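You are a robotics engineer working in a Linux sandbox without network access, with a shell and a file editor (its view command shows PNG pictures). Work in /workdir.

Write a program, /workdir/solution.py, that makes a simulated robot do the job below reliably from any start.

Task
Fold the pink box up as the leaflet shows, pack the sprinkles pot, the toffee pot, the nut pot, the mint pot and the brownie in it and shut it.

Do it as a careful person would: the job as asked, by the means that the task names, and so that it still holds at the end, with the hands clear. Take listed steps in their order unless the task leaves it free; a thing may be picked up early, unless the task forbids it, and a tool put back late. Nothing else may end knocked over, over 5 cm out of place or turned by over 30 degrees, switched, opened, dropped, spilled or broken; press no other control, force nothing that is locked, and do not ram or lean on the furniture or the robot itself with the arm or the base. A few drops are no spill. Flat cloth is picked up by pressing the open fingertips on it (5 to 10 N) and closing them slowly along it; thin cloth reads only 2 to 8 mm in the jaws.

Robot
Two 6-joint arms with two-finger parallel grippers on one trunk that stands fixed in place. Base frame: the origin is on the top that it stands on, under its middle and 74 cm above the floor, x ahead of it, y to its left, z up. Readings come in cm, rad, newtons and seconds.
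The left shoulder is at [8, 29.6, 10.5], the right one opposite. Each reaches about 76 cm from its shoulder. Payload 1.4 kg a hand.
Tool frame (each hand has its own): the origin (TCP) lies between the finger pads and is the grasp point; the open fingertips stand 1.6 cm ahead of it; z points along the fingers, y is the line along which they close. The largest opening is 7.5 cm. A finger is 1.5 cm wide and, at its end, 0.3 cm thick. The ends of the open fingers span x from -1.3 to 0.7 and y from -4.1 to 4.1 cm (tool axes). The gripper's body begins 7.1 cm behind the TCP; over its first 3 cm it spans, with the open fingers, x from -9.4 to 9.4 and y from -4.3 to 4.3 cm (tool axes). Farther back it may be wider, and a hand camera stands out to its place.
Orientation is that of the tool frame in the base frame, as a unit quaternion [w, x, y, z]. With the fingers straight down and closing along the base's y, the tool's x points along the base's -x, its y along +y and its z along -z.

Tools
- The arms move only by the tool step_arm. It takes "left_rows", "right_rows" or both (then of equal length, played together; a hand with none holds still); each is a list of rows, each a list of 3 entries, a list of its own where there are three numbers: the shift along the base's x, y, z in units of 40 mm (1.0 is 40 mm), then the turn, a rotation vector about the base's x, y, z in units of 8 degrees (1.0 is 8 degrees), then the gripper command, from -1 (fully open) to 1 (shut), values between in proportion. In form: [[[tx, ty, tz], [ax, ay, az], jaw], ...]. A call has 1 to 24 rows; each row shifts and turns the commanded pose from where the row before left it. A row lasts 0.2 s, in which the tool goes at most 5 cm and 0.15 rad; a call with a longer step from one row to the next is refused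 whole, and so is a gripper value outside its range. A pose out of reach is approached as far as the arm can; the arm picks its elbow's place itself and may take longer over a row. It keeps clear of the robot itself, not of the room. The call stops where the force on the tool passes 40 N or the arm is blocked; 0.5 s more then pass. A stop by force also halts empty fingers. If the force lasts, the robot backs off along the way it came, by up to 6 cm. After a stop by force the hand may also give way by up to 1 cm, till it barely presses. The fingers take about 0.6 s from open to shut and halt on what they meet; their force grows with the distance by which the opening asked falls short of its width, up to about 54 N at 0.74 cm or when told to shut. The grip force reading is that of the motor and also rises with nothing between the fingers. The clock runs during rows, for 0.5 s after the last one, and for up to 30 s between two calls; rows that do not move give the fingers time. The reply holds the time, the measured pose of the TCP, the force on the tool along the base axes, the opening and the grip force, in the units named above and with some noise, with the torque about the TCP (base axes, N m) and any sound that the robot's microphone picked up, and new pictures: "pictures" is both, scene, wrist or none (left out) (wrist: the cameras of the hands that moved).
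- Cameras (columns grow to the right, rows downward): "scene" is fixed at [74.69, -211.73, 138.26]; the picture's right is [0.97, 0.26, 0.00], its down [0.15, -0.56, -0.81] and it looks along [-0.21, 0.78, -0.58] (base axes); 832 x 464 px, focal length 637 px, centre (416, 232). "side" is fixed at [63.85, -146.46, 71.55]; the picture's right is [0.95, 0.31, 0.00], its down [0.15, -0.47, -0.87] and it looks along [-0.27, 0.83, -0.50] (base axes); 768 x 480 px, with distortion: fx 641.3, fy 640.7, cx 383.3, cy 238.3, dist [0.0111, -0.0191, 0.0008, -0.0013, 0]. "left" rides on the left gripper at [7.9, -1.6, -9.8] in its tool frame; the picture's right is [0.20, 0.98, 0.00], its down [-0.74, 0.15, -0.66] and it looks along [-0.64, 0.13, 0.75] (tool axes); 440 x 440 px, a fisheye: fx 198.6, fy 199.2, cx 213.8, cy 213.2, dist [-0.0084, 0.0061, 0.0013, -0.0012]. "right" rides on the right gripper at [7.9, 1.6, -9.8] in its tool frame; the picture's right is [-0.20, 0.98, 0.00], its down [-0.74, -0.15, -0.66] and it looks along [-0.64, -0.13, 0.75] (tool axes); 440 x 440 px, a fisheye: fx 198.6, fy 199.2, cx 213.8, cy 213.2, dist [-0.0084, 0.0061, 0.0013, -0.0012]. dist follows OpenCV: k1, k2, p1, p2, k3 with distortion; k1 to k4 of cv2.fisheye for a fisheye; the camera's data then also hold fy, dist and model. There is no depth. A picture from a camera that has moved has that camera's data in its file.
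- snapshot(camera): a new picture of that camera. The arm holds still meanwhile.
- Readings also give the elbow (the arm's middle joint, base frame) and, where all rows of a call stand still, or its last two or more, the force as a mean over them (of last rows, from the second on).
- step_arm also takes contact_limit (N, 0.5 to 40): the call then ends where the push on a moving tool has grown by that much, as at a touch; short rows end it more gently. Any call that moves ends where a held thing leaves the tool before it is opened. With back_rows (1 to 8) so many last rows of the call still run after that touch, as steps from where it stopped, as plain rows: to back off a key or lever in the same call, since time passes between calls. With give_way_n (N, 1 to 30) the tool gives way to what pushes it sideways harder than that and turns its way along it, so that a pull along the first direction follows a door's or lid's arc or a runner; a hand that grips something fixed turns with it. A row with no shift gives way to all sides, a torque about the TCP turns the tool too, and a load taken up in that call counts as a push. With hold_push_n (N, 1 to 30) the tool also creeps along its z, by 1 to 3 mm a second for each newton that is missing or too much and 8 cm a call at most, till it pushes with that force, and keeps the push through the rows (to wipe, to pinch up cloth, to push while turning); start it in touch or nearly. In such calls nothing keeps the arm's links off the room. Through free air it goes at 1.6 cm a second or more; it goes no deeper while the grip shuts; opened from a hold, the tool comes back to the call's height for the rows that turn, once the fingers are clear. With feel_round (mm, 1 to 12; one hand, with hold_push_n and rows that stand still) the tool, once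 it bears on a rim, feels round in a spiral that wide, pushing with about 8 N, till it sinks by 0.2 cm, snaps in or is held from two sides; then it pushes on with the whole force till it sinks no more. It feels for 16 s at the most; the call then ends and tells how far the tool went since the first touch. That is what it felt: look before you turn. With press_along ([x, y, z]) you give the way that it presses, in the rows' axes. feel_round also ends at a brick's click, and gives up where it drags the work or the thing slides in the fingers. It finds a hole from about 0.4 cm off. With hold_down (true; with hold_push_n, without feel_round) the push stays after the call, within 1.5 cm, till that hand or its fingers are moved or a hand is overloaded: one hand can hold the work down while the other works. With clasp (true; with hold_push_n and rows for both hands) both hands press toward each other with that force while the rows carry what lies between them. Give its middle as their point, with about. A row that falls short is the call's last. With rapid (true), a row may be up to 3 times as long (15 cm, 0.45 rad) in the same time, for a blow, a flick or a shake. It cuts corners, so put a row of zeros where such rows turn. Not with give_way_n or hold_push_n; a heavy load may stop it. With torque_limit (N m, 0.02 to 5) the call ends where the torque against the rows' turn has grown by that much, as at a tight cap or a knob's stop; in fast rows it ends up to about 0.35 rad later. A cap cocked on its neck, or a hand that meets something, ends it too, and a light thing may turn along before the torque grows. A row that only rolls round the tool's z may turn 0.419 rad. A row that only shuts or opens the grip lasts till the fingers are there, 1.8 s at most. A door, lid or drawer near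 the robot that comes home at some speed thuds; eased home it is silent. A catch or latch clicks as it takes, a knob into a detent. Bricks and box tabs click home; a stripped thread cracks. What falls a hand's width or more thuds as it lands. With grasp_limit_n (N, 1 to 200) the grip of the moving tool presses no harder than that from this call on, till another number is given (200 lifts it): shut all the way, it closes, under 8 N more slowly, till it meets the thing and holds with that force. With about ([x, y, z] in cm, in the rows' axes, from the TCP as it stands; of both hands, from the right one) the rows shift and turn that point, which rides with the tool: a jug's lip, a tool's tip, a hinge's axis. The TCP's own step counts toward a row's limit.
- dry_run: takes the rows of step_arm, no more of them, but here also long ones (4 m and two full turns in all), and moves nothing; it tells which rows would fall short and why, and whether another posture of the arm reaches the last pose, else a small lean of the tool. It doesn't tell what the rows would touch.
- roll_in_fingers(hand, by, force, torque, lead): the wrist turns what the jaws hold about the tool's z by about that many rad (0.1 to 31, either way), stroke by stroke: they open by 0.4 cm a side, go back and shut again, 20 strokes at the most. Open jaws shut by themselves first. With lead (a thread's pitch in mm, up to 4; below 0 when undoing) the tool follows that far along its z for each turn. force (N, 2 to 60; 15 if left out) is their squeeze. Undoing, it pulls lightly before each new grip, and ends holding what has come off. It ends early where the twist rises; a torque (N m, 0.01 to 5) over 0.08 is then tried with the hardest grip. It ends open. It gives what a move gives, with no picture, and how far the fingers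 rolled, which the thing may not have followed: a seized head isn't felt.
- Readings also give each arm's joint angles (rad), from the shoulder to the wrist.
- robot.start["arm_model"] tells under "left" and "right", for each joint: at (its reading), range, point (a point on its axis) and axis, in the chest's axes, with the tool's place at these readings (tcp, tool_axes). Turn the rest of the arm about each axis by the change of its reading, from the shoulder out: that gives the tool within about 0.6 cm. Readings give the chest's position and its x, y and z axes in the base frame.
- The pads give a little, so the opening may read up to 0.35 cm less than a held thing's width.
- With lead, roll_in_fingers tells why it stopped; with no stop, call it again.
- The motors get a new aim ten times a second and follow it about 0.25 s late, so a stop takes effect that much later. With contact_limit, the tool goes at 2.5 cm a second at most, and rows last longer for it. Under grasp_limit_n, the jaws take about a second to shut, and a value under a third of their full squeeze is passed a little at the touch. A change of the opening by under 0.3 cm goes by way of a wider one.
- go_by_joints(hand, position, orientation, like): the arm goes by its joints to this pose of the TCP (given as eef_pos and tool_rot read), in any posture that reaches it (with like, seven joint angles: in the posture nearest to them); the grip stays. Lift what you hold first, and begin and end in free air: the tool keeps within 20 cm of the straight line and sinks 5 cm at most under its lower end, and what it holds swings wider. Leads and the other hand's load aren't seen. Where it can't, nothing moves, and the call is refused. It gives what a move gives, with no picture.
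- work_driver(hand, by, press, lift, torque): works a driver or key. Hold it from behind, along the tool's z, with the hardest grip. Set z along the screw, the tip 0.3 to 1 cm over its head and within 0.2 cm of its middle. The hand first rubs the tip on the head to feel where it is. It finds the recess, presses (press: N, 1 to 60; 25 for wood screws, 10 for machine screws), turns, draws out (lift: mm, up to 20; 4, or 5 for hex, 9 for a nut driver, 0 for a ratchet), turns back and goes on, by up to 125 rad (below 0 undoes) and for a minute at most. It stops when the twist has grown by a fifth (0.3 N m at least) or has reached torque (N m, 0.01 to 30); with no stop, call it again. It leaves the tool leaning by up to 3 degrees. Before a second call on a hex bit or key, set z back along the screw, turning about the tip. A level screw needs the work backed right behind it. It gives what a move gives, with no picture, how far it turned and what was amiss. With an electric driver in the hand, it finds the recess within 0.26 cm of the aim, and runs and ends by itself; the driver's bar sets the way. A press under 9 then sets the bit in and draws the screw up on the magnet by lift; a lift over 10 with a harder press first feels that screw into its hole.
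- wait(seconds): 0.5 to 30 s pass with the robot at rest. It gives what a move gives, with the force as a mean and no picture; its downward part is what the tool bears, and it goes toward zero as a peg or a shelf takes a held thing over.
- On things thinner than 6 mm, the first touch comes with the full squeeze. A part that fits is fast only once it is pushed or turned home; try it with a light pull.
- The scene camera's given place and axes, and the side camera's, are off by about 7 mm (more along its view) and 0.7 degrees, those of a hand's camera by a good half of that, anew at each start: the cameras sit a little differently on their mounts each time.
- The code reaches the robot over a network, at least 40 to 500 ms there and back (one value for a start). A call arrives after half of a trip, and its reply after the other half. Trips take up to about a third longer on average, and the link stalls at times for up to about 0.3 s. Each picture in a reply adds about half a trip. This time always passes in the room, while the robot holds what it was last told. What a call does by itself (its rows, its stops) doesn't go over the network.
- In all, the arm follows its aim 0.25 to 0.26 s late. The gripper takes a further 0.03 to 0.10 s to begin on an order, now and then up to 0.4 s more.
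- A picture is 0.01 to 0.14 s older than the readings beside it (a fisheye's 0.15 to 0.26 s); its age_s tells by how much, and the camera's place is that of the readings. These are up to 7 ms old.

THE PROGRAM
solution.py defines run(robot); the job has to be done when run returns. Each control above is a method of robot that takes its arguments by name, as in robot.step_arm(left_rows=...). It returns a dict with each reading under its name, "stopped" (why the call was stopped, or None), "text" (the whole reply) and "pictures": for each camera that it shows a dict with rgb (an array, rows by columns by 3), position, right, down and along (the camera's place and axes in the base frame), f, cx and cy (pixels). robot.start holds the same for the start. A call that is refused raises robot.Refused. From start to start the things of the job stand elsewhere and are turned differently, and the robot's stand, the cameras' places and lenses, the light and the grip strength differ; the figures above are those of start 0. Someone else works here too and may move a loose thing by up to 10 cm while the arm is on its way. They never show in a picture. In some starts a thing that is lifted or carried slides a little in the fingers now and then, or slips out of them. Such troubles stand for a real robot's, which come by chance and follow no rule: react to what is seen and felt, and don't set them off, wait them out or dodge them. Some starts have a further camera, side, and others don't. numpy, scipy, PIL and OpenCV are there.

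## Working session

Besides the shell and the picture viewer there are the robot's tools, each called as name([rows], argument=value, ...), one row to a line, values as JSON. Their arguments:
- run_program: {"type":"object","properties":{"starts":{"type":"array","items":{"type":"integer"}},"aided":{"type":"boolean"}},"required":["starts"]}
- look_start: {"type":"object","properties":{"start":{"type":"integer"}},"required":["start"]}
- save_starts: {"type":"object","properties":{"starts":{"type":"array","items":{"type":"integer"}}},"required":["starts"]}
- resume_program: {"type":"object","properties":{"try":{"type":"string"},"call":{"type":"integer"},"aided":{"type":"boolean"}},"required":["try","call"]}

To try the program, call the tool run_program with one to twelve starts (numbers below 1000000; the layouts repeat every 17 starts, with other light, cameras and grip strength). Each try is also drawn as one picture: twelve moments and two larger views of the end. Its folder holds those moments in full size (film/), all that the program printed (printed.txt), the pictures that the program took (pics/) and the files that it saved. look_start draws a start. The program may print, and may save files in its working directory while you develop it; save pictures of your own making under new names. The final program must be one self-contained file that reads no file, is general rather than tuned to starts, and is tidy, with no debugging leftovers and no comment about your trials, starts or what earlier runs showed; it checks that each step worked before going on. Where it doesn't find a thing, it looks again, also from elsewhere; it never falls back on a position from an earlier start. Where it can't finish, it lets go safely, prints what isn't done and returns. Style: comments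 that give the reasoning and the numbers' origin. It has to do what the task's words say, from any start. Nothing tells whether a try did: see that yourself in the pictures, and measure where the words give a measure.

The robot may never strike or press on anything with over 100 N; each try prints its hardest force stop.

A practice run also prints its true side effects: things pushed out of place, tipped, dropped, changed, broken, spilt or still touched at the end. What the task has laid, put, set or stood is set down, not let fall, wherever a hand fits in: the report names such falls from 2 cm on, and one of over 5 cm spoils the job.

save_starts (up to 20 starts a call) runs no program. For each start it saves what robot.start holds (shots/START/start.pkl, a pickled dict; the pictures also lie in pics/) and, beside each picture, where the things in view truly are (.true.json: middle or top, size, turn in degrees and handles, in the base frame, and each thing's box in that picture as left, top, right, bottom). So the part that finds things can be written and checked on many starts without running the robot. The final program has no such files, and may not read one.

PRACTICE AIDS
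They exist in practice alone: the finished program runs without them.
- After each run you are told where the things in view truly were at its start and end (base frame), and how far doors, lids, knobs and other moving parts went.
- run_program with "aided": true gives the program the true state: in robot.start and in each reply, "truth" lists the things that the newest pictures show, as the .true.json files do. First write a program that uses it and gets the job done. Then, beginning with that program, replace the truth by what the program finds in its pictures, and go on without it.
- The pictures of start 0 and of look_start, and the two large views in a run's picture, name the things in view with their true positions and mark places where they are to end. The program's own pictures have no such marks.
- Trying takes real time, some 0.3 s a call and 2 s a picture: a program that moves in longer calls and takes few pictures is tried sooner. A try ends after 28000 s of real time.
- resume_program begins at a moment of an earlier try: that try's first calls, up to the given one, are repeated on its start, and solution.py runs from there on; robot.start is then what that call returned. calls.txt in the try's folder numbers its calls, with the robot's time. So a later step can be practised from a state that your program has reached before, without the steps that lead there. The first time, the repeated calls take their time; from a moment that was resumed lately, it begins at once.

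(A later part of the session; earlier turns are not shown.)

```bash
cd /workdir && cat src/00_head.py src/20_hand.py
```

```text
import math

import cv2
import numpy as np
from scipy.spatial import cKDTree
from scipy.spatial.transform import Rotation

X, Y, Z = np.eye(3)


class GiveUp(Exception):
    """A step cannot be done; the text says which."""


class Stopped(Exception):
    """A move has not got to its end."""


def unit(v):
    v = np.asarray(v, float)
    return v / np.linalg.norm(v)


def exp(v):
    """Rotation matrix of a rotation vector in radians."""
    return cv2.Rodrigues(np.asarray(v, float))[0]


def log(R):
    return Rotation.from_matrix(R).as_rotvec()


def rot(axis, degrees):
    return exp(unit(axis) * math.radians(degrees))


def frame(z, x):
    """Tool axes with the fingers along z and the camera as near to x as can be."""
    z = unit(z)
    x = unit(x - z * (x @ z))
    return np.stack([x, np.cross(z, x), z], 1)


def heading(degrees):
    return np.array([math.cos(math.radians(degrees)), math.sin(math.radians(degrees)), 0.0])


def bearing(v):
    return math.degrees(math.atan2(v[1], v[0]))


def wrap(degrees, period=360):
    return (degrees + period / 2) % period - period / 2


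# ---------------------------------------------------------------- the arm's geometry
# Lengths and ranges are those of robot.start["arm_model"] for the right arm.
# The left arm is its mirror image and is worked in a mirrored world.
SHOULDER = np.array([6.0, -30.0, 10.5])
UPPER_ARM, FOREARM, FOREARM_BEND, WRIST_LINK = 26.4, 25.224, 0.2402, 7.4
WRIST_TO_TCP = np.array([4.4, 0.0, 16.62])
JOINT_LOW = np.array([-2.583, -1.536, FOREARM_BEND + 0.2, -1.536, 0.035, -2.059])
JOINT_HIGH = np.array([3.019, 2.059, 3.054, 1.536, 3.107, 2.059])


def joints(p, R):
    """Joint angles for a tool pose, with each joint's axis and a point on it."""
    wrist = p - R @ WRIST_TO_TCP
    w = wrist - SHOULDER
    q1 = math.atan2(w[1], w[0])
    out, side = np.array([math.cos(q1), math.sin(q1), 0]), np.array([-math.sin(q1), math.cos(q1), 0])
    z = R[:, 2]
    pitch = math.atan2(z @ out, z[2]) % (2 * math.pi)
    link = math.sin(pitch) * out + math.cos(pitch) * Z
    u, v = (w - WRIST_LINK * link) @ out - 2, (w - WRIST_LINK * link)[2]
    cos_elbow = (u * u + v * v - UPPER_ARM ** 2 - FOREARM ** 2) / (2 * UPPER_ARM * FOREARM)
    elbow = math.acos(min(1, max(-1, cos_elbow)))
    q2 = math.atan2(u, v) - math.atan2(FOREARM * math.sin(elbow), UPPER_ARM + FOREARM * math.cos(elbow))
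    q3 = elbow + FOREARM_BEND
    x0 = math.cos(pitch) * out - math.sin(pitch) * Z
    y0 = np.cross(z, x0)
    q = np.array([q1, q2, q3, pitch - q2 - q3, math.acos(min(1, max(-1, z @ side))),
                  math.atan2(R[:, 0] @ y0, R[:, 0] @ x0)])
    p2 = SHOULDER + 2 * out
    p3 = p2 + UPPER_ARM * (math.sin(q2) * out + math.cos(q2) * Z)
    return q, np.array([Z, side, side, side, x0, z]), np.array([SHOULDER, p2, p3, wrist - WRIST_LINK * link, wrist, wrist])


def forward(q):
    """The tool pose for these joint angles."""
    out, side = heading(math.degrees(q[0])), heading(math.degrees(q[0]) + 90)
    def along(angle): return math.sin(angle) * out + math.cos(angle) * Z
    pitch = q[1] + q[2] + q[3]
    wrist = SHOULDER + 2 * out + UPPER_ARM * along(q[1]) + FOREARM * along(q[1] + q[2] - FOREARM_BEND) + WRIST_LINK * along(pitch)
    z = math.sin(q[4]) * along(pitch) + math.cos(q[4]) * side
    R = exp(q[5] * z) @ frame(z, along(pitch + math.pi / 2))
    return wrist + R @ WRIST_TO_TCP, R


def outward(p):
    """The level direction from the shoulder to this point."""
    return unit((p - SHOULDER) * [1, 1, 0])


def foot_room(p, R):
    """How far the hand's camera is from the axis of the arm's first joint."""
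    return math.hypot(*(p + R @ [7.9, 1.6, -9.8] - SHOULDER)[:2])


def margin(p, R):
    """How far (rad) the nearest joint is from its stop, or the hand's camera from the arm's own foot (15 cm count as 1)."""
    q = joints(p, R)[0]
    return min((q - JOINT_LOW).min(), (JOINT_HIGH - q).min(), (foot_room(p, R) - 9.5) / 15)


def spheres(p, R):
    """Balls (middle, radius) that cover the arm: upper arm, forearm, wrist link, wrist motor, hand, rail, camera, fingers."""
    _, axes, at = joints(p, R); wrist = at[4]
    rods = ((at[1], at[2], 3.8), (at[2], at[3], 3.8), (at[3], wrist - 4 * axes[4], 3.5), (wrist, wrist - 6 * axes[4], 3.5), (wrist, wrist + 8 * R[:, 2], 4),
            (p + R @ [-8, 0, -8.6], p + R @ [2, 0, -8.6], 3), (p + R @ [0, 0, -12], p + R @ [9, 1.6, -11], 2.5), (p + R @ [-2, 0, -7], p, 2.5))
    return np.array([(*(a + (b - a) * t), r) for a, b, r in rods for t in np.linspace(0, 1, 2 + int(np.linalg.norm(b - a) / 3))])


def within_reach(p, R):
    """This pose, or the one next to it that the joints' stops allow."""
    q = joints(p, R)[0]; allowed = np.clip(q, JOINT_LOW + 0.03, JOINT_HIGH - 0.03)
    return (p, R) if (q == allowed).all() else forward(allowed)


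def steps_to(a, b, cm, degrees):
    """Even steps from one pose (place, axes, gap) to another, none longer than given."""
    r = log(b[1] @ a[1].T); n = max(1, math.ceil(max(np.linalg.norm(b[0] - a[0]) / cm, math.degrees(np.linalg.norm(r)) / degrees) - 1e-6))
    return [(a[0] + (b[0] - a[0]) * t, exp(r * t) @ a[1], a[2] + (b[2] - a[2]) * t) for t in np.arange(1, n + 1) / n]


# N cm per rad, measured by pressing a fingertip on the table.
STIFFNESS = np.array([200.0, 300, 350, 18, 17, 8]) * 100


def loaded(p, R, force, point):
    """The pose to ask for, so that the soft joints stand at (p, R) while the tool presses with this force at this point."""
    _, axes, at = joints(p, R)
    give = np.cross(axes, point - at) @ force / STIFFNESS
    for j in range(5, -1, -1):
        H = exp(give[j] * axes[j])
        p, R = at[j] + H @ (p - at[j]), H @ R
    return p, R

# ---------------------------------------------------------------- one hand
TIP = 1.6
MIRROR = np.diag([1.0, -1.0, 1.0])
# State of the calibration: 6 joint offsets, 3 sags, camera mount (3 turns, 3 shifts), box x, y, yaw, its creases.
JOINTS, SAG, TURN, SHIFT, BOX, FOLDS = slice(0, 6), slice(6, 9), slice(9, 12), slice(12, 15), slice(15, 18), slice(18, None)
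STATE = 18 + len(CREASES)


# The hand's outermost points in tool axes: open fingertips, body, camera.
HULL = np.array([(x, y, z) for y in (-4.3, 4.3) for x, z in ((0, 1.7), (-9.4, -7.1), (-4, -7.1), (2, -7.1))] + [(10, y, -9) for y in (-1, 4)])
BODY = HULL[HULL[:, 2] < 0]
# More points on the hand, about 4 cm apart: between the fingers, on the body and round the wrist.
SKIN = np.vstack([HULL, [(x, y, z) for y in (-4.3, 0, 4.3) for x, z in ((0, 1.7), (-4, -3), (1, -3), (-9.4, -7.1), (-6, -7.1), (2, -7.1), (-9.4, -10))],
                  [(6, 1.6, -9)], [(x, y, z) for x in (-8.4, -4.4, -0.4) for y in (-4, 0, 4) for z in (-13, -16.6, -20)]])


def off_hand(P, p, R):
    """How far points are from the hand's body, wrist, camera and shut fingers."""
    q = (P - p) @ R; d = TIP - q[:, 2]
    blocks = (((-3.7, 0, -8.5), (5.7, 4.3, 1.7)), ((-4.4, 0, -15), (4, 4, 5)), ((8.5, 1.6, -10.5), (1.5, 1.5, 1.5)))
    fingers = np.max([0.84 * (-q[:, 0] - 0.7 - 0.65 * d), q[:, 0] - 1.4, np.abs(q[:, 1]) - 0.5 - 0.2 * d, -d, d - 8.7], 0)
    return np.min([fingers] + [(np.abs(q - middle) - half).max(1) for middle, half in blocks], 0)


def lowest(p, R):
    return p[2] + (HULL @ R[2]).min()


def table(s, n):
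    """A point so far along the table's edge, and away from it, from the robot's middle."""
    return np.array([s + n, n - s, 0]) / math.sqrt(2)


def hover(p, R, over):
    """This pose raised till the hand is so high over the table; tilted outward where the wrist's stop calls for it."""
    tried = []
    for tilt in range(0, 64, 4):
        Q = rot(np.cross(outward(p), Z), tilt) @ R
        q = p + Z * max(0, over - lowest(p, Q)); tried.append((margin(q, Q) - 0.001 * tilt, q, Q))
        if margin(q, Q) > 0.05: return q, Q
    return max(tried, key=lambda t: t[0])[1:]


def mirrored(name):
    return name[:-1] + {'L': 'R', 'R': 'L'}.get(name[-1], name[-1])


class Hand:
    """Moves one arm in true coordinates, and learns from the box how these differ from the readings."""
    def __init__(s, robot, name):
        s.robot, s.name = robot, name
        s.M = MIRROR if name == 'left' else np.eye(3)
        s.x = np.zeros(STATE); s.x[SAG] = np.radians([0.14, 0.27, 0.55])
        s.P = np.diag(np.r_[np.radians([1.0, 2, 2, 2.5, 2.5, 3]), np.radians([0.06, 0.12, 0.3]), np.radians([0.5] * 3), [0.4] * 3, 2, 2, 0.1, [0.002] * len(CREASES)] ** 2)
        s.read(robot.start); s.sync(); s.gap = s.opening; s.clicks = 0; s.adrift = False
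        # The leaflet's foot, its axes and half its width; until it is seen, all the room that it may take.
        s.leaflet = s.M @ table(35, 15), s.M @ rot(Z, -45), 30

    def read(s, reply):
        s.reply = reply; w, *v = reply[s.name + '_tool_rot']
        s.read_p = s.M @ np.array(reply[s.name + '_eef_pos'], float)
        s.read_R = s.M @ Rotation.from_quat([*v, w]).as_matrix() @ s.M
        s.force = s.M @ np.array(reply[s.name + '_wrist_force'], float)
        s.opening, s.squeeze = reply[s.name + '_opening'], reply[s.name + '_grip_force']; s.body = spheres(*s.pose())

    def picture(s, pic):
        if s.name == 'right': return pic
        pic = dict(pic, rgb=np.ascontiguousarray(pic['rgb'][:, ::-1]), cx=pic['rgb'].shape[1] - 1 - pic['cx'])
        for key, sign in (('position', 1), ('right', -1), ('down', 1), ('along', 1)): pic[key] = sign * MIRROR @ pic[key]
        if pic.get('model') == 'radial': pic['dist'] = np.array(pic['dist']) * [1, 1, 1, -1, 1]
        return pic

    @staticmethod
    def levers(p, R):
        _, axes, at = joints(p, R)
        masses = ((1.2, (at[1] + at[2]) / 2, 1), (1.0, (at[2] + at[3]) / 2, 2), (0.6, at[4], 3), (0.9, p - 12 * R[:, 2], 3))
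        out = np.cross(axes[1], Z)
        return axes, at, np.array([sum(0.0981 * m * ((c - at[j]) @ out) for m, c, last in masses if j <= last) for j in (1, 2, 3)])

    def bent(s, p, R, sign):
        """Reading -> truth (sign 1), truth -> reading (sign -1)."""
        axes, at, torque = s.levers(p, R); d = s.x[JOINTS].copy(); d[1:4] += s.x[SAG] * torque
        for j in range(5, -1, -1):
            H = exp(sign * d[j] * axes[j]); p, R = at[j] + H @ (p - at[j]), H @ R
        return p, R

    def pose(s): return s.bent(s.read_p, s.read_R, 1)

    def sync(s):
        s.cmd = s.read_p, s.read_R; s.bias = np.zeros(6); s.adrift = True

    def anchor(s):
        """Rows go on from the robot's last aim, which is known only roughly after a stop. A move by joints names it outright."""
        x, y, z, w = Rotation.from_matrix(s.M @ s.cmd[1] @ s.M).as_quat().tolist()
        try:
            s.read(s.robot.go_by_joints(hand=s.name, position=(s.M @ s.cmd[0]).tolist(), orientation=[w, x, y, z], like=s.reply[s.name + '_joint angles']))
        except s.robot.Refused as e:
            print('REFUSED', e); return
        s.adrift = False; SHOW(s)

    def off_leaflet(s, P):
        """How far points are from the leaflet, which is 27 cm high and leans back by 27 degrees."""
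        foot, axes, half = s.leaflet; along, back, up = np.moveaxis((P - foot) @ axes, -1, 0)
        return np.max([np.abs(along) - half, up - 27, 0.45 * up - 0.89 * back], 0)

    def off_other(s, p, R):
        """How far this arm, at this pose, is from the other arm as it stands, and its links from the leaflet, which they may pass closer."""
        a, b = spheres(p, R), s.other.body; links = a[a[:, 3] > 3]
        arms = np.linalg.norm(a[:, None, :3] - b[:, :3] @ MIRROR, axis=2) - a[:, 3:] - b[:, 3]
        return min(arms.min(), (s.off_leaflet(links[:, :3]) - links[:, 3]).min() + 2)

    def aim(s): return s.bent(*s.cmd, 1)

    def move(s, way, speed=3.0, turn=7.0, rest=0, picture=False, trimmed=False, may_stop=False, **options):
        """Through the poses (place, axes, gap; None: as before) at cm and degrees a row. Returns why it stopped."""
        last, steps = (*s.aim(), s.gap), [(*s.cmd, s.gap)]; asked = []
        if way and not trimmed: s.bias = np.zeros(6)
        for p, R, g in way:
            pose = last[0] if p is None else p + s.bias[:3], last[1] if R is None else exp(s.bias[3:]) @ R, last[2] if g is None else g
            # The robot refuses a row of over 5 cm or 8.6 degrees, and ends the call at one out of reach.
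            for q, Q, gap in steps_to(last, pose, speed, turn):
                steps += steps_to(steps[-1], (*within_reach(*s.bent(q, Q, -1)), gap), 4.9, 8.5); asked.append((*s.bent(q, Q, -1), gap))
            last = pose
        steps = steps[1:] + steps[-1:] * rest
        CHECK(s, asked)
        while steps:
            part, steps, rows = steps[:24], steps[24:], []
            for p, R, g in part:
                turned = log(s.M @ R @ s.cmd[1].T @ s.M)
                # The jaws make a change of under 0.3 cm by way of a wider opening, which would let go.
                if abs(g - s.gap) < 0.33 and 0 < g < 7.4: g = s.gap
                rows.append([(s.M @ (p - s.cmd[0]) / 4).tolist(), (np.degrees(turned) / 8).tolist(), float(np.clip(1 - g / 3.75, -1, 1))])
                s.cmd, s.gap = (p, R), g
            s.read(s.robot.step_arm(**{s.name + '_rows': rows}, pictures='wrist' if picture and not steps else 'none', **options))
            s.clicks += s.reply['text'].count('click')
            why = s.reply['stopped'] or ('out of reach' if 'out of reach' in s.reply['text'] else None)
            if why:
                s.sync(); break
        if way or why: SHOW(s)
        if why and not may_stop: raise Stopped(why)
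        return why

    def go(s, p=None, R=None, gap=None, **options): return s.move([(p, R, gap)], **options)

    def grip(s, limit):
        """Shut the jaws, and wait till they bear on something: under a low limit they close slowly."""
        s.press([(None, None, 0)], rest=2, grasp_limit_n=limit)
        for _ in range(5):
            if s.squeeze > 0.5 * min(limit, 50): break
            s.move([], rest=2, may_stop=True)

    def note_lag(s):
        q, Q = s.pose(); a, A = s.aim(); s.bias = np.r_[a - q, log(A @ Q.T)]

    def trim(s, p, R, **options):
        """In free air: take out what the joints' friction left of the way."""
        s.note_lag()
        return s.go(p, R, rest=1, trimmed=True, **options)

    def press(s, way, **options):
        """A move against card that is not gripped: the robot may take its sliding for a lost load, and stop."""
        bias = s.bias
        for pose in way:
            for last in (False, False, True):
                s.bias = bias; why = s.go(*pose, trimmed=True, may_stop=not last, **options)
                if not why: break
                if 'left the tool' not in why: raise Stopped(why)

    def track(s, way, most=26.0, **options):
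        """Push something that gives: each step asks for as much more as the soft arm fell short at the last one."""
        for pose in way:
            s.note_lag(); s.press([pose], **{'speed': 2.0, 'turn': 8.0, **options}); TIPS(s, pose)
            if np.linalg.norm(s.force) > most: raise Stopped('the card does not give')

    def settle(s, p, R, gap=None, within=0.13, **options):
        why = s.go(p, R, gap, **options)
        for _ in range(3):
            if why or np.linalg.norm(s.pose()[0] - p) < within: break
            why = s.trim(p, R)
        return why

    def descend(s, p, R, heights, gap=None):
        """Down to this pose in stages. The joints' friction then acts one way only, and each stage makes up for the last one's error."""
        s.go(*hover(p + heights[0] * Z, R, -9), gap, speed=2)
        for z in heights[1:]: s.note_lag(); s.go(*hover(p + z * Z, R, -9), speed=1.5, trimmed=True)

    def travel(s, p, R, gap=None, over=9.0, clear=3.0, again=2, **options):
        """Up, across by the joints (which keeps them off their stops), and down to this pose."""
        card = s.card(); card = card[card[:, 2] > 1.5]
        def high(q, Q):
            """Also so far clear over any card within 4 cm of the hand."""
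            q, Q = hover(q, Q, over); P = q + SKIN @ Q.T
            lack = (card[:, 2] + clear - P[:, 2:]) * (np.linalg.norm(P[:, None, :2] - card[:, :2], axis=2) < 4)
            return hover(q, Q, lowest(q, Q) + lack.max(initial=0))
        a, b = high(*s.pose()), high(p, R)
        if s.adrift and not s.go(*a, may_stop=True): s.anchor()
        qa, qb = joints(*a)[0], joints(*b)[0]
        n = max(1, math.ceil(np.abs((qb - qa) * [1.4, 1, 1, 1, 1, 1]).max() / 0.13))
        across = [high(*forward(qa + (qb - qa) * t)) for t in np.arange(1, n + 1) / n]
        across = [(q + outward(q) * max(0, 10.5 - foot_room(q, Q)), Q) for q, Q in across]
        for q, Q in across[:-1]:
            while s.off_leaflet(q + HULL @ Q.T).min() < 4 and foot_room(q, Q) > 12: q -= outward(q)
        why = s.move([(*a, None)] + [(*q, gap) for q in across] + [(p, R, gap)], **{'speed': 4.0, 'turn': 8.0, 'may_stop': True, **options})
        # Where one row fell short, the rest of the way is planned anew from there.
        if why == 'out of reach' and again: s.travel(p, R, gap, over, clear, again - 1, **options)
        elif why: raise Stopped(why)

    def withdraw(s, back, up=0.0, gap=None, **options):
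        """Back along the fingers, and up."""
        p, R = s.pose(); p1 = p - back * R[:, 2]
        return s.move([(*hover(q, R, -9), gap) for q in (p1, p1 + up / 2 * Z, p1 + up * Z)[back == 0:3 if up else 1]], **options)

    def draw_in(s, toward=None):
        """Fold the arm to 25 cm from its shoulder, where it can swing past the leaflet; then swing it to this bearing."""
        turns = [joints(*s.pose())[0][0]] + ([] if toward is None else [math.radians(toward)])
        poses = [forward([b, -0.37, 1.94, 1.07, math.pi / 2, 0]) for b in turns]; over = 9
        def room(p, R): return s.off_leaflet(p + HULL @ R.T).min()
        while room(*hover(*poses[0], over)) < 3: over += 2
        for pose in poses: s.travel(*hover(*pose, over), 7.5, over=over, grasp_limit_n=200)

    # ---- the box frame
    def box(s): return np.array([*s.x[BOX][:2], 0.0]), rot(Z, math.degrees(s.x[BOX][2]))

    def at(s, *q):
        c, B = s.box(); return c + B @ np.array(q, float).ravel()

    def dir(s, *v): return s.box()[1] @ np.array(v, float).ravel()

    def on(s, panel, p, R, box=None, **angles):
        """Where a pose given on the flat blank gets to with this panel, for the box's present or given place."""
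        Rs, ts = placements({**s.angles, **angles}); k = NAMES.index(panel); c, B = box or s.box()
        return c + B @ (Rs[k] @ np.array(p, float) + ts[k]), B @ Rs[k] @ R

    def card(s, names=NAMES, **angles):
        c, B = s.box(); return c + card_points({**s.angles, **angles}, names) @ B.T

    def off_card(s):
        """A function that tells how far points are from the card as it stands now."""
        card = s.card(); tree = cKDTree(card[card[:, 2] > 1].tolist() + [[0, 0, -99]]); return lambda P: tree.query(P)[0] - CARD / 2

    def put(s, box):
        s.x[BOX] = *box[0][:2], math.radians(bearing(box[1][:, 0]))

    @property
    def angles(s): return dict(zip(CREASES, np.degrees(s.x[FOLDS])))

    def expect(s, spread=8.0, **angles):
        """These creases have been bent to about these angles."""
        for name, a in angles.items():
            i = 18 + CREASES.index(name); s.x[i] = math.radians(a)
            s.P[i, :] = s.P[:, i] = 0; s.P[i, i] = math.radians(spread) ** 2

    def hear(s, other):
        """Take over what the other hand knows of the box; in the mirrored world left and right change places."""
        s.x[BOX] = other.x[BOX] * [1, -1, -1] + [0, 0, math.pi]
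        s.P[BOX, :] = s.P[:, BOX] = 0; s.loosen(1.5, 2.5)
        s.leaflet = MIRROR @ other.leaflet[0], MIRROR @ other.leaflet[1], other.leaflet[2]
        s.expect(1.5, **{mirrored(n): a for n, a in other.angles.items()})

    def loosen(s, cm, degrees):
        s.P[BOX, BOX] += np.diag([cm, cm, math.radians(degrees)]) ** 2

    # ---- seeing
    def view(s, fresh=True):
        if fresh: s.move([], rest=1, picture=True)
        pic = s.picture(s.reply['pictures'][s.name]); told = Camera(pic)
        v = View(pic); v.opening = s.opening; v.read_pose = s.read_p, s.read_R
        v.mount = s.read_R.T @ (told.p - s.read_p), s.read_R.T @ told.R
        s.place(v)
        v.block(hand_outline(s.opening, v, v.tool_R, v.tool_p))
        return v

    def place(s, v):
        v.tool_p, v.tool_R = s.bent(*v.read_pose, 1)
        v.p, v.R = v.tool_p + v.tool_R @ (v.mount[0] + s.x[SHIFT]), v.tool_R @ exp(s.x[TURN]) @ v.mount[1]

    def learn_mount(s, views):
        """The fingertips' place in the picture tells how the camera sits on its mount."""
        for side in (-1, 1):
            for _ in range(2):
                found = []
                for v in views:
                    tip = APEX * [1, side, 1] + [0, side * v.opening / 2, 0]
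                    def pixel(x): return v.lens((tip - v.mount[0] - x[SHIFT]) @ exp(x[TURN]) @ v.mount[1])
                    a = find_apex(v, pixel(s.x))
                    if a is not None: found.append(a - pixel(s.x))
            if not found: continue
            H = np.stack([(pixel(s.x + 1e-4 * e) - pixel(s.x)) / 1e-4 for e in np.eye(STATE)], 1)
            K = s.P @ H.T @ np.linalg.inv(H @ s.P @ H.T + 0.7 ** 2 * np.eye(2))
            s.x = s.x + K @ np.median(found, 0); s.P = s.P - K @ H @ s.P

    def fit(s, v):
        """Lay the box on this picture, and learn from it. The box stands on the table and the hand is free."""
        s.place(v); c, B = s.box(); axes, at, torque = s.levers(v.tool_p, v.tool_R)
        H = np.zeros((6, STATE)); H[:, JOINTS] = np.vstack([axes.T, np.cross(axes, v.p - at).T])
        H[:, SAG] = H[:, 1:4] * torque; H[:3, TURN] = H[3:, SHIFT] = v.tool_R
        H[3:5, 15:17] = -np.eye(2); H[:, 17] = -np.r_[Z, np.cross(Z, v.p - c)]
        H = np.vstack([B.T @ H[:3], B.T @ H[3:], np.eye(STATE)[FOLDS]])
        # What the model leaves out acts mostly as play in the wrist.
        play = H[:, 3:6] * math.radians(0.2)
        C = H @ s.P @ H.T + play @ play.T + np.diag([math.radians(0.1) ** 2] * 3 + [0.06 ** 2] * 3 + [math.radians(0.2) ** 2] * len(CREASES))
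        f = fit_card(v, B.T @ v.R, B.T @ (v.p - c), C, s.angles, (30, 22, 14, 8, 5, 3, 2.5))
        if f is None: return None
        K = s.P @ H.T @ np.linalg.inv(C)
        s.x = s.x + K @ f['x']; s.P = s.P - K @ (C - f['cov']) @ K.T; s.P = (s.P + s.P.T) / 2
        return f

    def study(s, views, moved=(1.0, 2.0), **unsure):
        """Fit the views after something has moved. unsure: crease -> angles that it may have, the likeliest first."""
        s.loosen(*moved); x, P = s.x.copy(), s.P.copy()
        def attempt(guess):
            s.x, s.P = x.copy(), P.copy(); s.expect(**guess)
            fits = [s.fit(v) for v in views]
            return sum(f['score'] for f in fits if f), guess, s.x, s.P, fits
        top = attempt({name: guesses[0] for name, guesses in unsure.items()})
        for name, guesses in unsure.items():
            for a in guesses[1:]:
                other = attempt({**top[1], name: a})
                # A guess that merely hides the panel gets no marks against it, and must not win by that.
                i = 18 + CREASES.index(name)
                if other[0] > top[0] + 4 and s.P[i, i] < math.radians(4) ** 2: top = other
        _, _, s.x, s.P, fits = top
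        FIT(s, views, fits, unsure)
        return fits
```

```bash
cd /workdir && cat src/25_find.py src/26_start.py src/27_things.py src/35_pick.py
```

```text
# ---------------------------------------------------------------- finding the blank
def pink_mask(view):
    """+1 on the card, -1 elsewhere, 0 where the hand hides the view. log(R B / G^2) is 0.35 on the card and -0.1 on wood, whatever the light."""
    return (np.where(view.rose > 0.12, 1, -1) * view.open).astype(np.float32)


def ground(centre, half, step, z=0.0):
    """A square grid of points at this height."""
    a = np.arange(-half, half + 1e-6, step)
    return np.stack(np.broadcast_arrays(centre[0] + a[:, None], centre[1] + a[None], z), -1)


def pink_middle(view):
    """The middle of the largest pink patch round the robot; the leaflet's drawings are far smaller than the blank."""
    P = ground((10, 0), 70, 1.0)
    n, _, stats, middles = cv2.connectedComponentsWithStats((sample(pink_mask(view), view.project(P)) > 0).astype(np.uint8))
    if n < 2 or stats[1:, 4].max() < 200: return None
    col, row = middles[1 + np.argmax(stats[1:, 4])]
    return P[round(row), round(col)]


def pink_places(views, angles, box, cm, degrees):
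    """The places round this one where the card's faces cover the most pink, the best first."""
    xy = ground((0, 8), 28, 2.0)[..., :2].reshape(-1, 2); k = panel_at(xy); xy, k = xy[k >= 0], k[k >= 0]
    Rs, ts = placements(angles); faces = np.einsum('nij,nj->ni', Rs[k][:, :, :2], xy) + ts[k]
    middle = faces.mean(0) * [1, 1, 0]; shifts = ground(box[0] + box[1] @ middle, cm, 1.5).reshape(-1, 3)
    masks, found = [pink_mask(v) for v in views], []
    for turn in np.arange(-degrees, degrees, 5.0):
        B = rot(Z, turn) @ box[1]; P = shifts[:, None] + (faces - middle) @ B.T
        score = sum((sample(m, v.project(P)) * ((P - v.p) @ v.R[:, 2] > 0)).sum(1) for v, m in zip(views, masks))
        found.append((score.max(), turn, (shifts[score.argmax()] - B @ middle, B)))
    found.sort(key=lambda f: -f[0]); kept = []
    for f in found:
        if all(abs(wrap(f[1] - other[1])) > 12 for other in kept): kept.append(f)
    return [f[2] for f in kept[:3]]


def overhead(h, radius, toward, z, tilt=0.0, lean=0.0, roll=0.0):
    """A picture with the TCP so far from the shoulder at this bearing."""
    out = heading(toward); p = SHOULDER * [1, 1, 0] + radius * out + z * Z
    h.travel(*hover(p, rot(out, lean) @ upright(p, tilt, roll), 4.5), 7.5, over=4.5, grasp_limit_n=200)
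    return h.view()


# Radius, bearing from the blank's front, height, tilt, lean and roll: each joint stands differently in some of them.
ROUND = ((26, 0, 14, 8, 0, 0), (29, 0, 18, 25, 0, 0), (34, 0, 8, 20, 0, 0), (27, 15, 7, 10, -25, 0), (29, 0, 8, 5, 0, 70),
         (28, -20, 7, 25, 25, 0), (29, 0, 7, 10, 0, -60), (21, 0, 6, -10, 0, 0))

def find_blank(robot):
    """Find the blank in the scene camera's picture, then in the hand's; it is also the pattern that the arm is calibrated on."""
    scene = robot.start['pictures']['scene']; middle = pink_middle(View(scene))
    h = Hand(robot, 'right' if middle[1] < 0 else 'left'); far = View(h.picture(scene))
    h.other = Hand(robot, 'left' if h.name == 'right' else 'right'); h.other.other = h
    h.put(pink_places([far], {}, (h.M @ middle - 8 * Y, np.eye(3)), 12, 180)[0])
    toward = float(np.clip(bearing(h.at(0, -6, 0) - SHOULDER), -45, 15))
    views = [overhead(h, r, toward + b, *rest) for r, b, *rest in ROUND[:2]]
    h.learn_mount(views)
    for v in views: h.place(v)
    h.put(pink_places(views + [far], {}, h.box(), 9, 180)[0]); h.study(views, (1, 0))
    for r, b, *rest in ROUND[2:]:
        views.append(overhead(h, r, toward + b, *rest)); locate(h, views[-1:], (0, 0))
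    h.learn_mount(views)
    # On the scale from blue to yellow the card is as grey as paper, so it tells the picture's colour cast.
    h.grey = np.median(np.concatenate([v.yellow[pink_mask(v) > 0] for v in views]))
    return h

# ---------------------------------------------------------------- finding the things to pack
HEIGHT, SIZE = {'pot': 2.7, 'brownie': 2.4}, {'pot': 4.6, 'brownie': 5.0}


class Thing:
    def __init__(s, kind, p, turn=0.0, score=0.0):
        s.kind, s.p, s.turn, s.score = kind, p * [1, 1, 0], turn, score

    def __repr__(s): return f'{s.kind}({.707*(s.p[0]-s.p[1]):.1f},{.707*(s.p[0]+s.p[1]):.1f},{s.turn:.0f}|{s.score:.2f})'


def outline(kind):
    """Points on the rim of a thing's white part, with their normals: a pot's round lid, or the 4.7 x 1.7 cm band on the brownie."""
    if kind == 'pot':
        normals = np.array([heading(a) for a in range(0, 360, 20)])
        return 2.3 * normals, normals
    rim = [((u, 0.85 * k, 0), k * Y) for u in (-1.8, -0.6, 0.6, 1.8) for k in (-1, 1)]
    rim += [((2.35 * k, v, 0), k * X) for v in (-0.3, 0.3) for k in (-1, 1)]
    return np.array([r[0] for r in rim]), np.array([r[1] for r in rim])


def likeness(h, views, kind, centre, half, step, turns, blur):
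    """For each turn, and each place of a grid: how much of that rim is whiter within than without (1: all of it)."""
    pad = int(4.5 / step); P = ground(centre, half + pad * step, step, HEIGHT[kind]); n = len(P) - 2 * pad
    total, weight = np.zeros((2, len(turns), n, n), np.float32); rim, normals = outline(kind)
    def shifted(points): return [np.s_[i:i + n, j:j + n] for i, j, _ in pad + np.round(points / step).astype(int)]
    def square(cm): return np.ones((int(cm / 2 / step) * 2 + 1,) * 2)
    for v in views:
        uv, d = v.project(P), P - v.p
        # A view counts by its pixels per cm, and no more from 5 on.
        sharp = np.clip(v.f[0] * -d[..., 2] / np.sum(d * d, -1) / 5, 0, 1) ** 2
        seen = (sample(v.open, uv) * sharp * (d @ v.R[:, 2] > 0)).astype(np.float32)
        r, g, b = np.moveaxis(np.log(sample(cv2.GaussianBlur(v.rgb.astype(np.float32), (0, 0), 0.6), uv) + 8), 2, 0)
        # Wood is poor in blue, and the card's pink is taken off. Closing over 0.7 cm wipes out the print.
        pink = np.maximum(r + b - 2 * g - 0.12, 0)
        white, red = [cv2.morphologyEx(a, cv2.MORPH_CLOSE, square(0.7)) for a in (b - 2 * pink, r)]
        # Unlike the leaflet's drawings, a thing has mostly wood or card round it, and the brownie has dark sides.
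        wood = ((r + g - 2 * b > h.grey + 0.15) | (pink > 0.05)).astype(np.float32)
        likely = np.minimum(1, sum(wood[a] for a in shifted(4.3 * outline('pot')[1])) / 9)
        if kind == 'brownie': likely *= np.clip(red - cv2.erode(np.where(seen > 0, red, 9), square(7)), 0, 1)[pad:-pad, pad:-pad]
        for k, turn in enumerate(turns):
            for pair in zip(rim - blur * normals, rim + blur * normals):
                a, b = shifted(pair @ rot(Z, turn).T); w = np.minimum(seen[a], seen[b])
                total[k] += w * likely * np.tanh((white[a] - white[b]) / 0.2); weight[k] += w
    P = P[pad:-pad, pad:-pad]
    off_the_feet = np.min([np.hypot(P[..., 0] - x, P[..., 1] - y) for x, y in ((0, 0), (6, 30), (6, -30))], 0) > 9
    return total / (weight + 0.04 * len(rim)) * off_the_feet * (h.off_leaflet(P * [1, 1, 0]) > 1.5), P


def spot(h, views, centre, half, most, least=0.72):
    """The things within so many cm of a place, the likeliest first; most: how many of each kind there may be."""
    turns = {'pot': np.array([0]), 'brownie': np.arange(0, 180, 15)}; most = dict(most); found = []
    maps = {kind: likeness(h, views, kind, centre, half, 0.3, turns[kind], 0.5) for kind in most}
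    while any(most.values()):
        kind = max((k for k in most if most[k]), key=lambda k: maps[k][0].max()); score, P = maps[kind]
        if score.max() < least: break
        k, i, j = np.unravel_index(score.argmax(), score.shape)
        near = turns[kind][k] + np.arange(-12, 13, 4 if kind == 'brownie' else 30)
        fine, Q = likeness(h, views, kind, P[i, j], 0.7, 0.07, near, 0.25); w = np.maximum(fine - fine.max() + 0.03, 0)
        found.append(Thing(kind, np.einsum('kij,ijc->c', w, Q) / w.sum(), w.sum((1, 2)) @ near / w.sum(), score.max())); most[kind] -= 1
        for other, _ in maps.values(): other[:, np.linalg.norm(P - P[i, j], axis=-1) < 4] = 0
    return found


def find_leaflet(h, views):
    """Lay the leaflet's foot and the lower part of its ends where paper borders on wood. It is 42 cm wide."""
    def on_board(along, up): return along, 0.5 * up, up
    us, ends = np.linspace(-20, 20, 15), [(k, z) for k in (-1, 1) for z in (1, 2, 3, 4, 5)]
    within = [on_board(u, z) for u in us for z in (0.5, 1.2)] + [on_board(20.2 * k, z) for k, z in ends]
    without = [(u, -d, 0) for u in us for d in (0.5, 1.5)] + [on_board(21.6 * k, z) for k, z in ends]
    paper = [(np.where((v.yellow < h.grey + 0.18) & (v.rose < 0.12), 1, -1) * v.open).astype(np.float32) for v in views]
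    foot, axes, _ = h.leaflet; sign = np.repeat([1, -1], len(within)); found = []
    feet = foot + np.array([(a, b, 0) for a in np.arange(-14, 14, 0.7) for b in np.arange(-2, 14, 0.7)]) @ axes.T
    for turn in range(-12, 13, 2):
        P = feet[:, None] + np.array(within + without) @ (rot(Z, turn) @ axes).T
        score = sum((sample(m, v.project(P)) * ((P - v.p) @ v.R[:, 2] > 0)) @ sign for v, m in zip(views, paper))
        found.append((score.max(), feet[score.argmax()], rot(Z, turn) @ axes))
    score, foot, axes = max(found, key=lambda f: f[0]); print('   leaflet', round(score), foot @ table(1, 0), foot @ table(0, 1), bearing(axes[:, 0]))
    if score > len(within): h.leaflet = foot, axes, 21.3


def bare(h, views, p, things):
    """Whether some view shows wood all over the room that a thing and the open jaws take here."""
    P = ground(p, 4.5, 0.5).reshape(-1, 3); P = P[np.linalg.norm(P - p, axis=1) < 4.6]; wood = np.zeros(len(P), bool)
    for v in views:
        uv = v.project(P); seen = (sample(v.open, uv) > 0.99) & ((P - v.p) @ v.R[:, 2] > 0)
        wood |= seen & ((sample(v.yellow, uv) > h.grey + 0.18) | (sample(v.rose, uv) > 0.15))
    for t in things: wood |= np.linalg.norm(P - t.p, axis=1) < 6
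    return wood.all()

# ---------------------------------------------------------------- moving the things
KIT = {'pot': 4, 'brownie': 1}
# Radius, bearing, height and tilt of the views that cover the table.
SURVEY = ((42, -40, 14, 28), (44, -20, 14, 30), (36, -2, 14, 26), (27, 30, 14, 20), (31, 70, 14, 24))
SQUEEZE = {'pot': 12, 'brownie': 8}


def aside(p):
    """Whether this place is in one of the two patches, left and right of the leaflet, that the box never sweeps."""
    s, n = p @ table(1, 0), p @ table(0, 1)
    return s < 17 and n > 17.5 or s > 65.5 and n > 11 or s > 77.5 and n > 5.5


def survey(h, views=()):
    """All five things, and the views that show them. If one is missing, the hand looks from other places too."""
    views = list(views)
    for aside_by, higher in ((0, 0), (-11, 3), (9, 6)):
        views += [overhead(h, r, b + aside_by, z + higher, tilt) for r, b, z, tilt in SURVEY]
        if h.leaflet[2] > 25: find_leaflet(h, views)
        things = spot(h, views, (35, -30), 56, KIT); print('   survey', things)
        if len(things) == 5: return things, views
    raise GiveUp('not all five things are to be seen')


def jaws(camera, pitch):
    """Fingers down and the camera toward this bearing; then the tips swung away from it."""
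    return rot(np.cross(Z, heading(camera)), pitch) @ frame(-Z, heading(camera))


def holding(h, thing, R):
    """The TCP's place when the pads, 1.1 cm from their tips, lie just under the thing's top."""
    return thing.p + Z * (floor_at(h, thing.p) + HEIGHT[thing.kind] - 0.65) - 0.5 * R[:, 2]


def off_thing(P, thing):
    """How far points are from a thing, beside it or over it."""
    d = (P - thing.p) @ rot(Z, thing.turn)
    beside = np.hypot(d[:, 0], d[:, 1]) if thing.kind == 'pot' else np.abs(d[:, :2]).max(1)
    return np.maximum(beside - SIZE[thing.kind] / 2, d[:, 2] - HEIGHT[thing.kind] - CARD)


def best_jaws(h, thing, pitch, gap, obstacles, liked=0):
    """The way to stand the jaws round a thing that leaves the most room (1: enough), and that room."""
    home = bearing(SHOULDER - thing.p)
    rolls = range(-100, 101, 10) if thing.kind == 'pot' else wrap(thing.turn - home, 90) + np.array([-90, 0, 90])
    points = np.vstack([FINGERS + np.sign(FINGERS * Y) * gap / 2, BODY])
    def room(roll):
        R = jaws(home + roll, pitch); p = holding(h, thing, R); P = p + points @ R.T
        free = min([h.off_leaflet(P).min() / 3, h.off_other(p, R) / 4, (p + BODY @ R.T)[:, 2].min()] + [off(P).min() for off in obstacles])
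        # With the elbow nearly straight, the wrist's friction swings the tips by a centimetre.
        stretched = max(0, FOREARM_BEND + 0.65 - joints(p + 2 * Z, R)[0][2])
        free = min(free, h.off_leaflet(p + SKIN @ R.T).min() / 1.5)
        return min(1, free / 0.8, margin(p, R) / 0.1, margin(p + 2.5 * Z, R) / 0.1) - stretched - (0.003 if liked else 0.001) * abs(roll - liked) - 0.004 * abs(pitch - 15), R
    return max(map(room, rolls), key=lambda r: r[0])


def refind(h, thing, things):
    """Look at a thing from close by; someone may have moved it, or its neighbours. Returns whether it is in the picture."""
    found = spot(h, [h.view()], thing.p, 13, KIT); left = list(things); print('   refind', thing, found)
    # A doubtful find may confirm a thing where it was, but not move it.
    def apart(pair): return (np.linalg.norm(pair[0].p - pair[1].p) + 99 * (pair[0].kind != pair[1].kind)) * (1 if pair[1].score > 0.85 else 6)
    while found and left:
        old, new = min(((a, b) for a in left for b in found), key=apart)
        if apart((old, new)) > 16: break
        old.__dict__.update(new.__dict__); left.remove(old); found.remove(new)
    return thing not in left


def floor_at(h, p):
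    c, B = h.box(); return CARD if np.abs(B.T @ (p - c)).max() < 9 else 0.0


def move_thing(h, thing, things, choose, failures, over=5.5):
    """Pick a thing up and set it down at the place (and turn, or None) that choose gives; after a failure, with the jaws turned otherwise."""
    obstacles = [lambda P, o=o: off_thing(P, o) for o in things if o is not thing] + [h.off_card()]
    # The robot keeps the hand about 6 cm from the axis of its mast.
    obstacles.append(lambda P: np.hypot(P[:, 0], P[:, 1]) - 6)
    def plan():
        goal, turn = choose(); there = Thing('pot' if turn is None else thing.kind, goal, turn or 0.0)
        ways = [(best_jaws(h, thing, pitch, wide, obstacles, (0, 0, 60, -60)[failures % 4]), best_jaws(h, there, pitch, SIZE[thing.kind] + 1, obstacles))
                for pitch in range(0, 55, 5)]
        (a, R), (b, Q) = max(ways, key=lambda w: min(w[0][0], w[1][0]) + 0.1 * (w[0][0] + w[1][0])); print('   room', round(a, 2), round(b, 2))
        return R, Q, goal
    for _ in range(4):
        wide, was = SIZE[thing.kind] + (1.7 if floor_at(h, thing.p) else 2.2), thing.p
        R = plan()[0]; h.travel(*hover(holding(h, thing, R), R, 7.5), 7.5, over=over, grasp_limit_n=200)
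        if not refind(h, thing, things): raise Stopped(f'a {thing.kind} is not where it was')
        if np.linalg.norm(thing.p - was) < 1.5: break
    R, Q, goal = plan(); p = holding(h, thing, R)
    h.go(*hover(p, R, 6.5 if floor_at(h, thing.p) else 4.4), wide)
    h.descend(p, R, (2.2, 0.9, 0), wide)
    h.grip(SQUEEZE[thing.kind])
    if abs(h.opening - SIZE[thing.kind]) > 0.9: raise Stopped(f'the jaws have missed a {thing.kind}')
    high = (h.pose()[0] - p)[2]
    # Where something has got under it, it goes back to where it stood.
    for place, Q in ((goal, Q), (thing.p, R)):
        thing.p, thing.turn, R = place, thing.turn + bearing(Q[:, 0]) - bearing(R[:, 0]), Q; p = holding(h, thing, Q) + high * Z
        h.travel(*hover(p, Q, over), over=over, clear=5); h.descend(p, Q, (over - 2.2, 2.2, 0.9, 0))
        if h.pose()[0][2] < p[2] + 1.2: break
    held = abs(h.opening - SIZE[thing.kind]) < 0.9
    h.go(None, None, SIZE[thing.kind] + 1, rest=1, grasp_limit_n=200, trimmed=True); h.go(*hover(p, Q, over - 1.5), speed=2, trimmed=True)
    if thing.p is not goal or not held: raise Stopped(f'a {thing.kind} has not got to its place')


def park(h):
    """Clear the table where the box is going to be worked."""
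    things, views = survey(h)
    def radius(p): return np.linalg.norm((p - SHOULDER)[:2])
    spots = [table(s, n) for s in np.arange(2, 86, 1.2) for n in np.arange(6, 26, 1.2)]
    spots = [p for p in spots if radius(p) < 62 and all(aside(p + table(*d)) for d in ((0.8, -0.8), (-0.8, -0.8))) and h.off_leaflet(p) > 5.5]
    spots = [p for p in spots if bare(h, views, p, things)]; print('   spots', len(spots))
    def nearest_spot():
        # The open jaws need 1.8 cm between two things, and more at the brownie's corners.
        def crowded(p): return max([0] + [(6.4 if o.kind == thing.kind else 7.4) - np.linalg.norm(p - o.p) for o in things if o is not thing])
        if not spots or min(map(crowded, spots)) > 1: raise GiveUp('there is no room to set the things aside')
        return min(spots, key=lambda p: radius(p) + 0.4 * np.linalg.norm(p - thing.p) + 40 * crowded(p)), None
    failures = 0
    while failures < 6:
        todo = sorted((t for t in things if not aside(t.p)), key=lambda t: radius(t.p))
        if not todo: return things
        thing = todo[0]
        if not attempt(h, move_thing, thing, things, nearest_spot, failures): things, failures = survey(h)[0], failures + 1
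    raise GiveUp('the things cannot be set aside')
```

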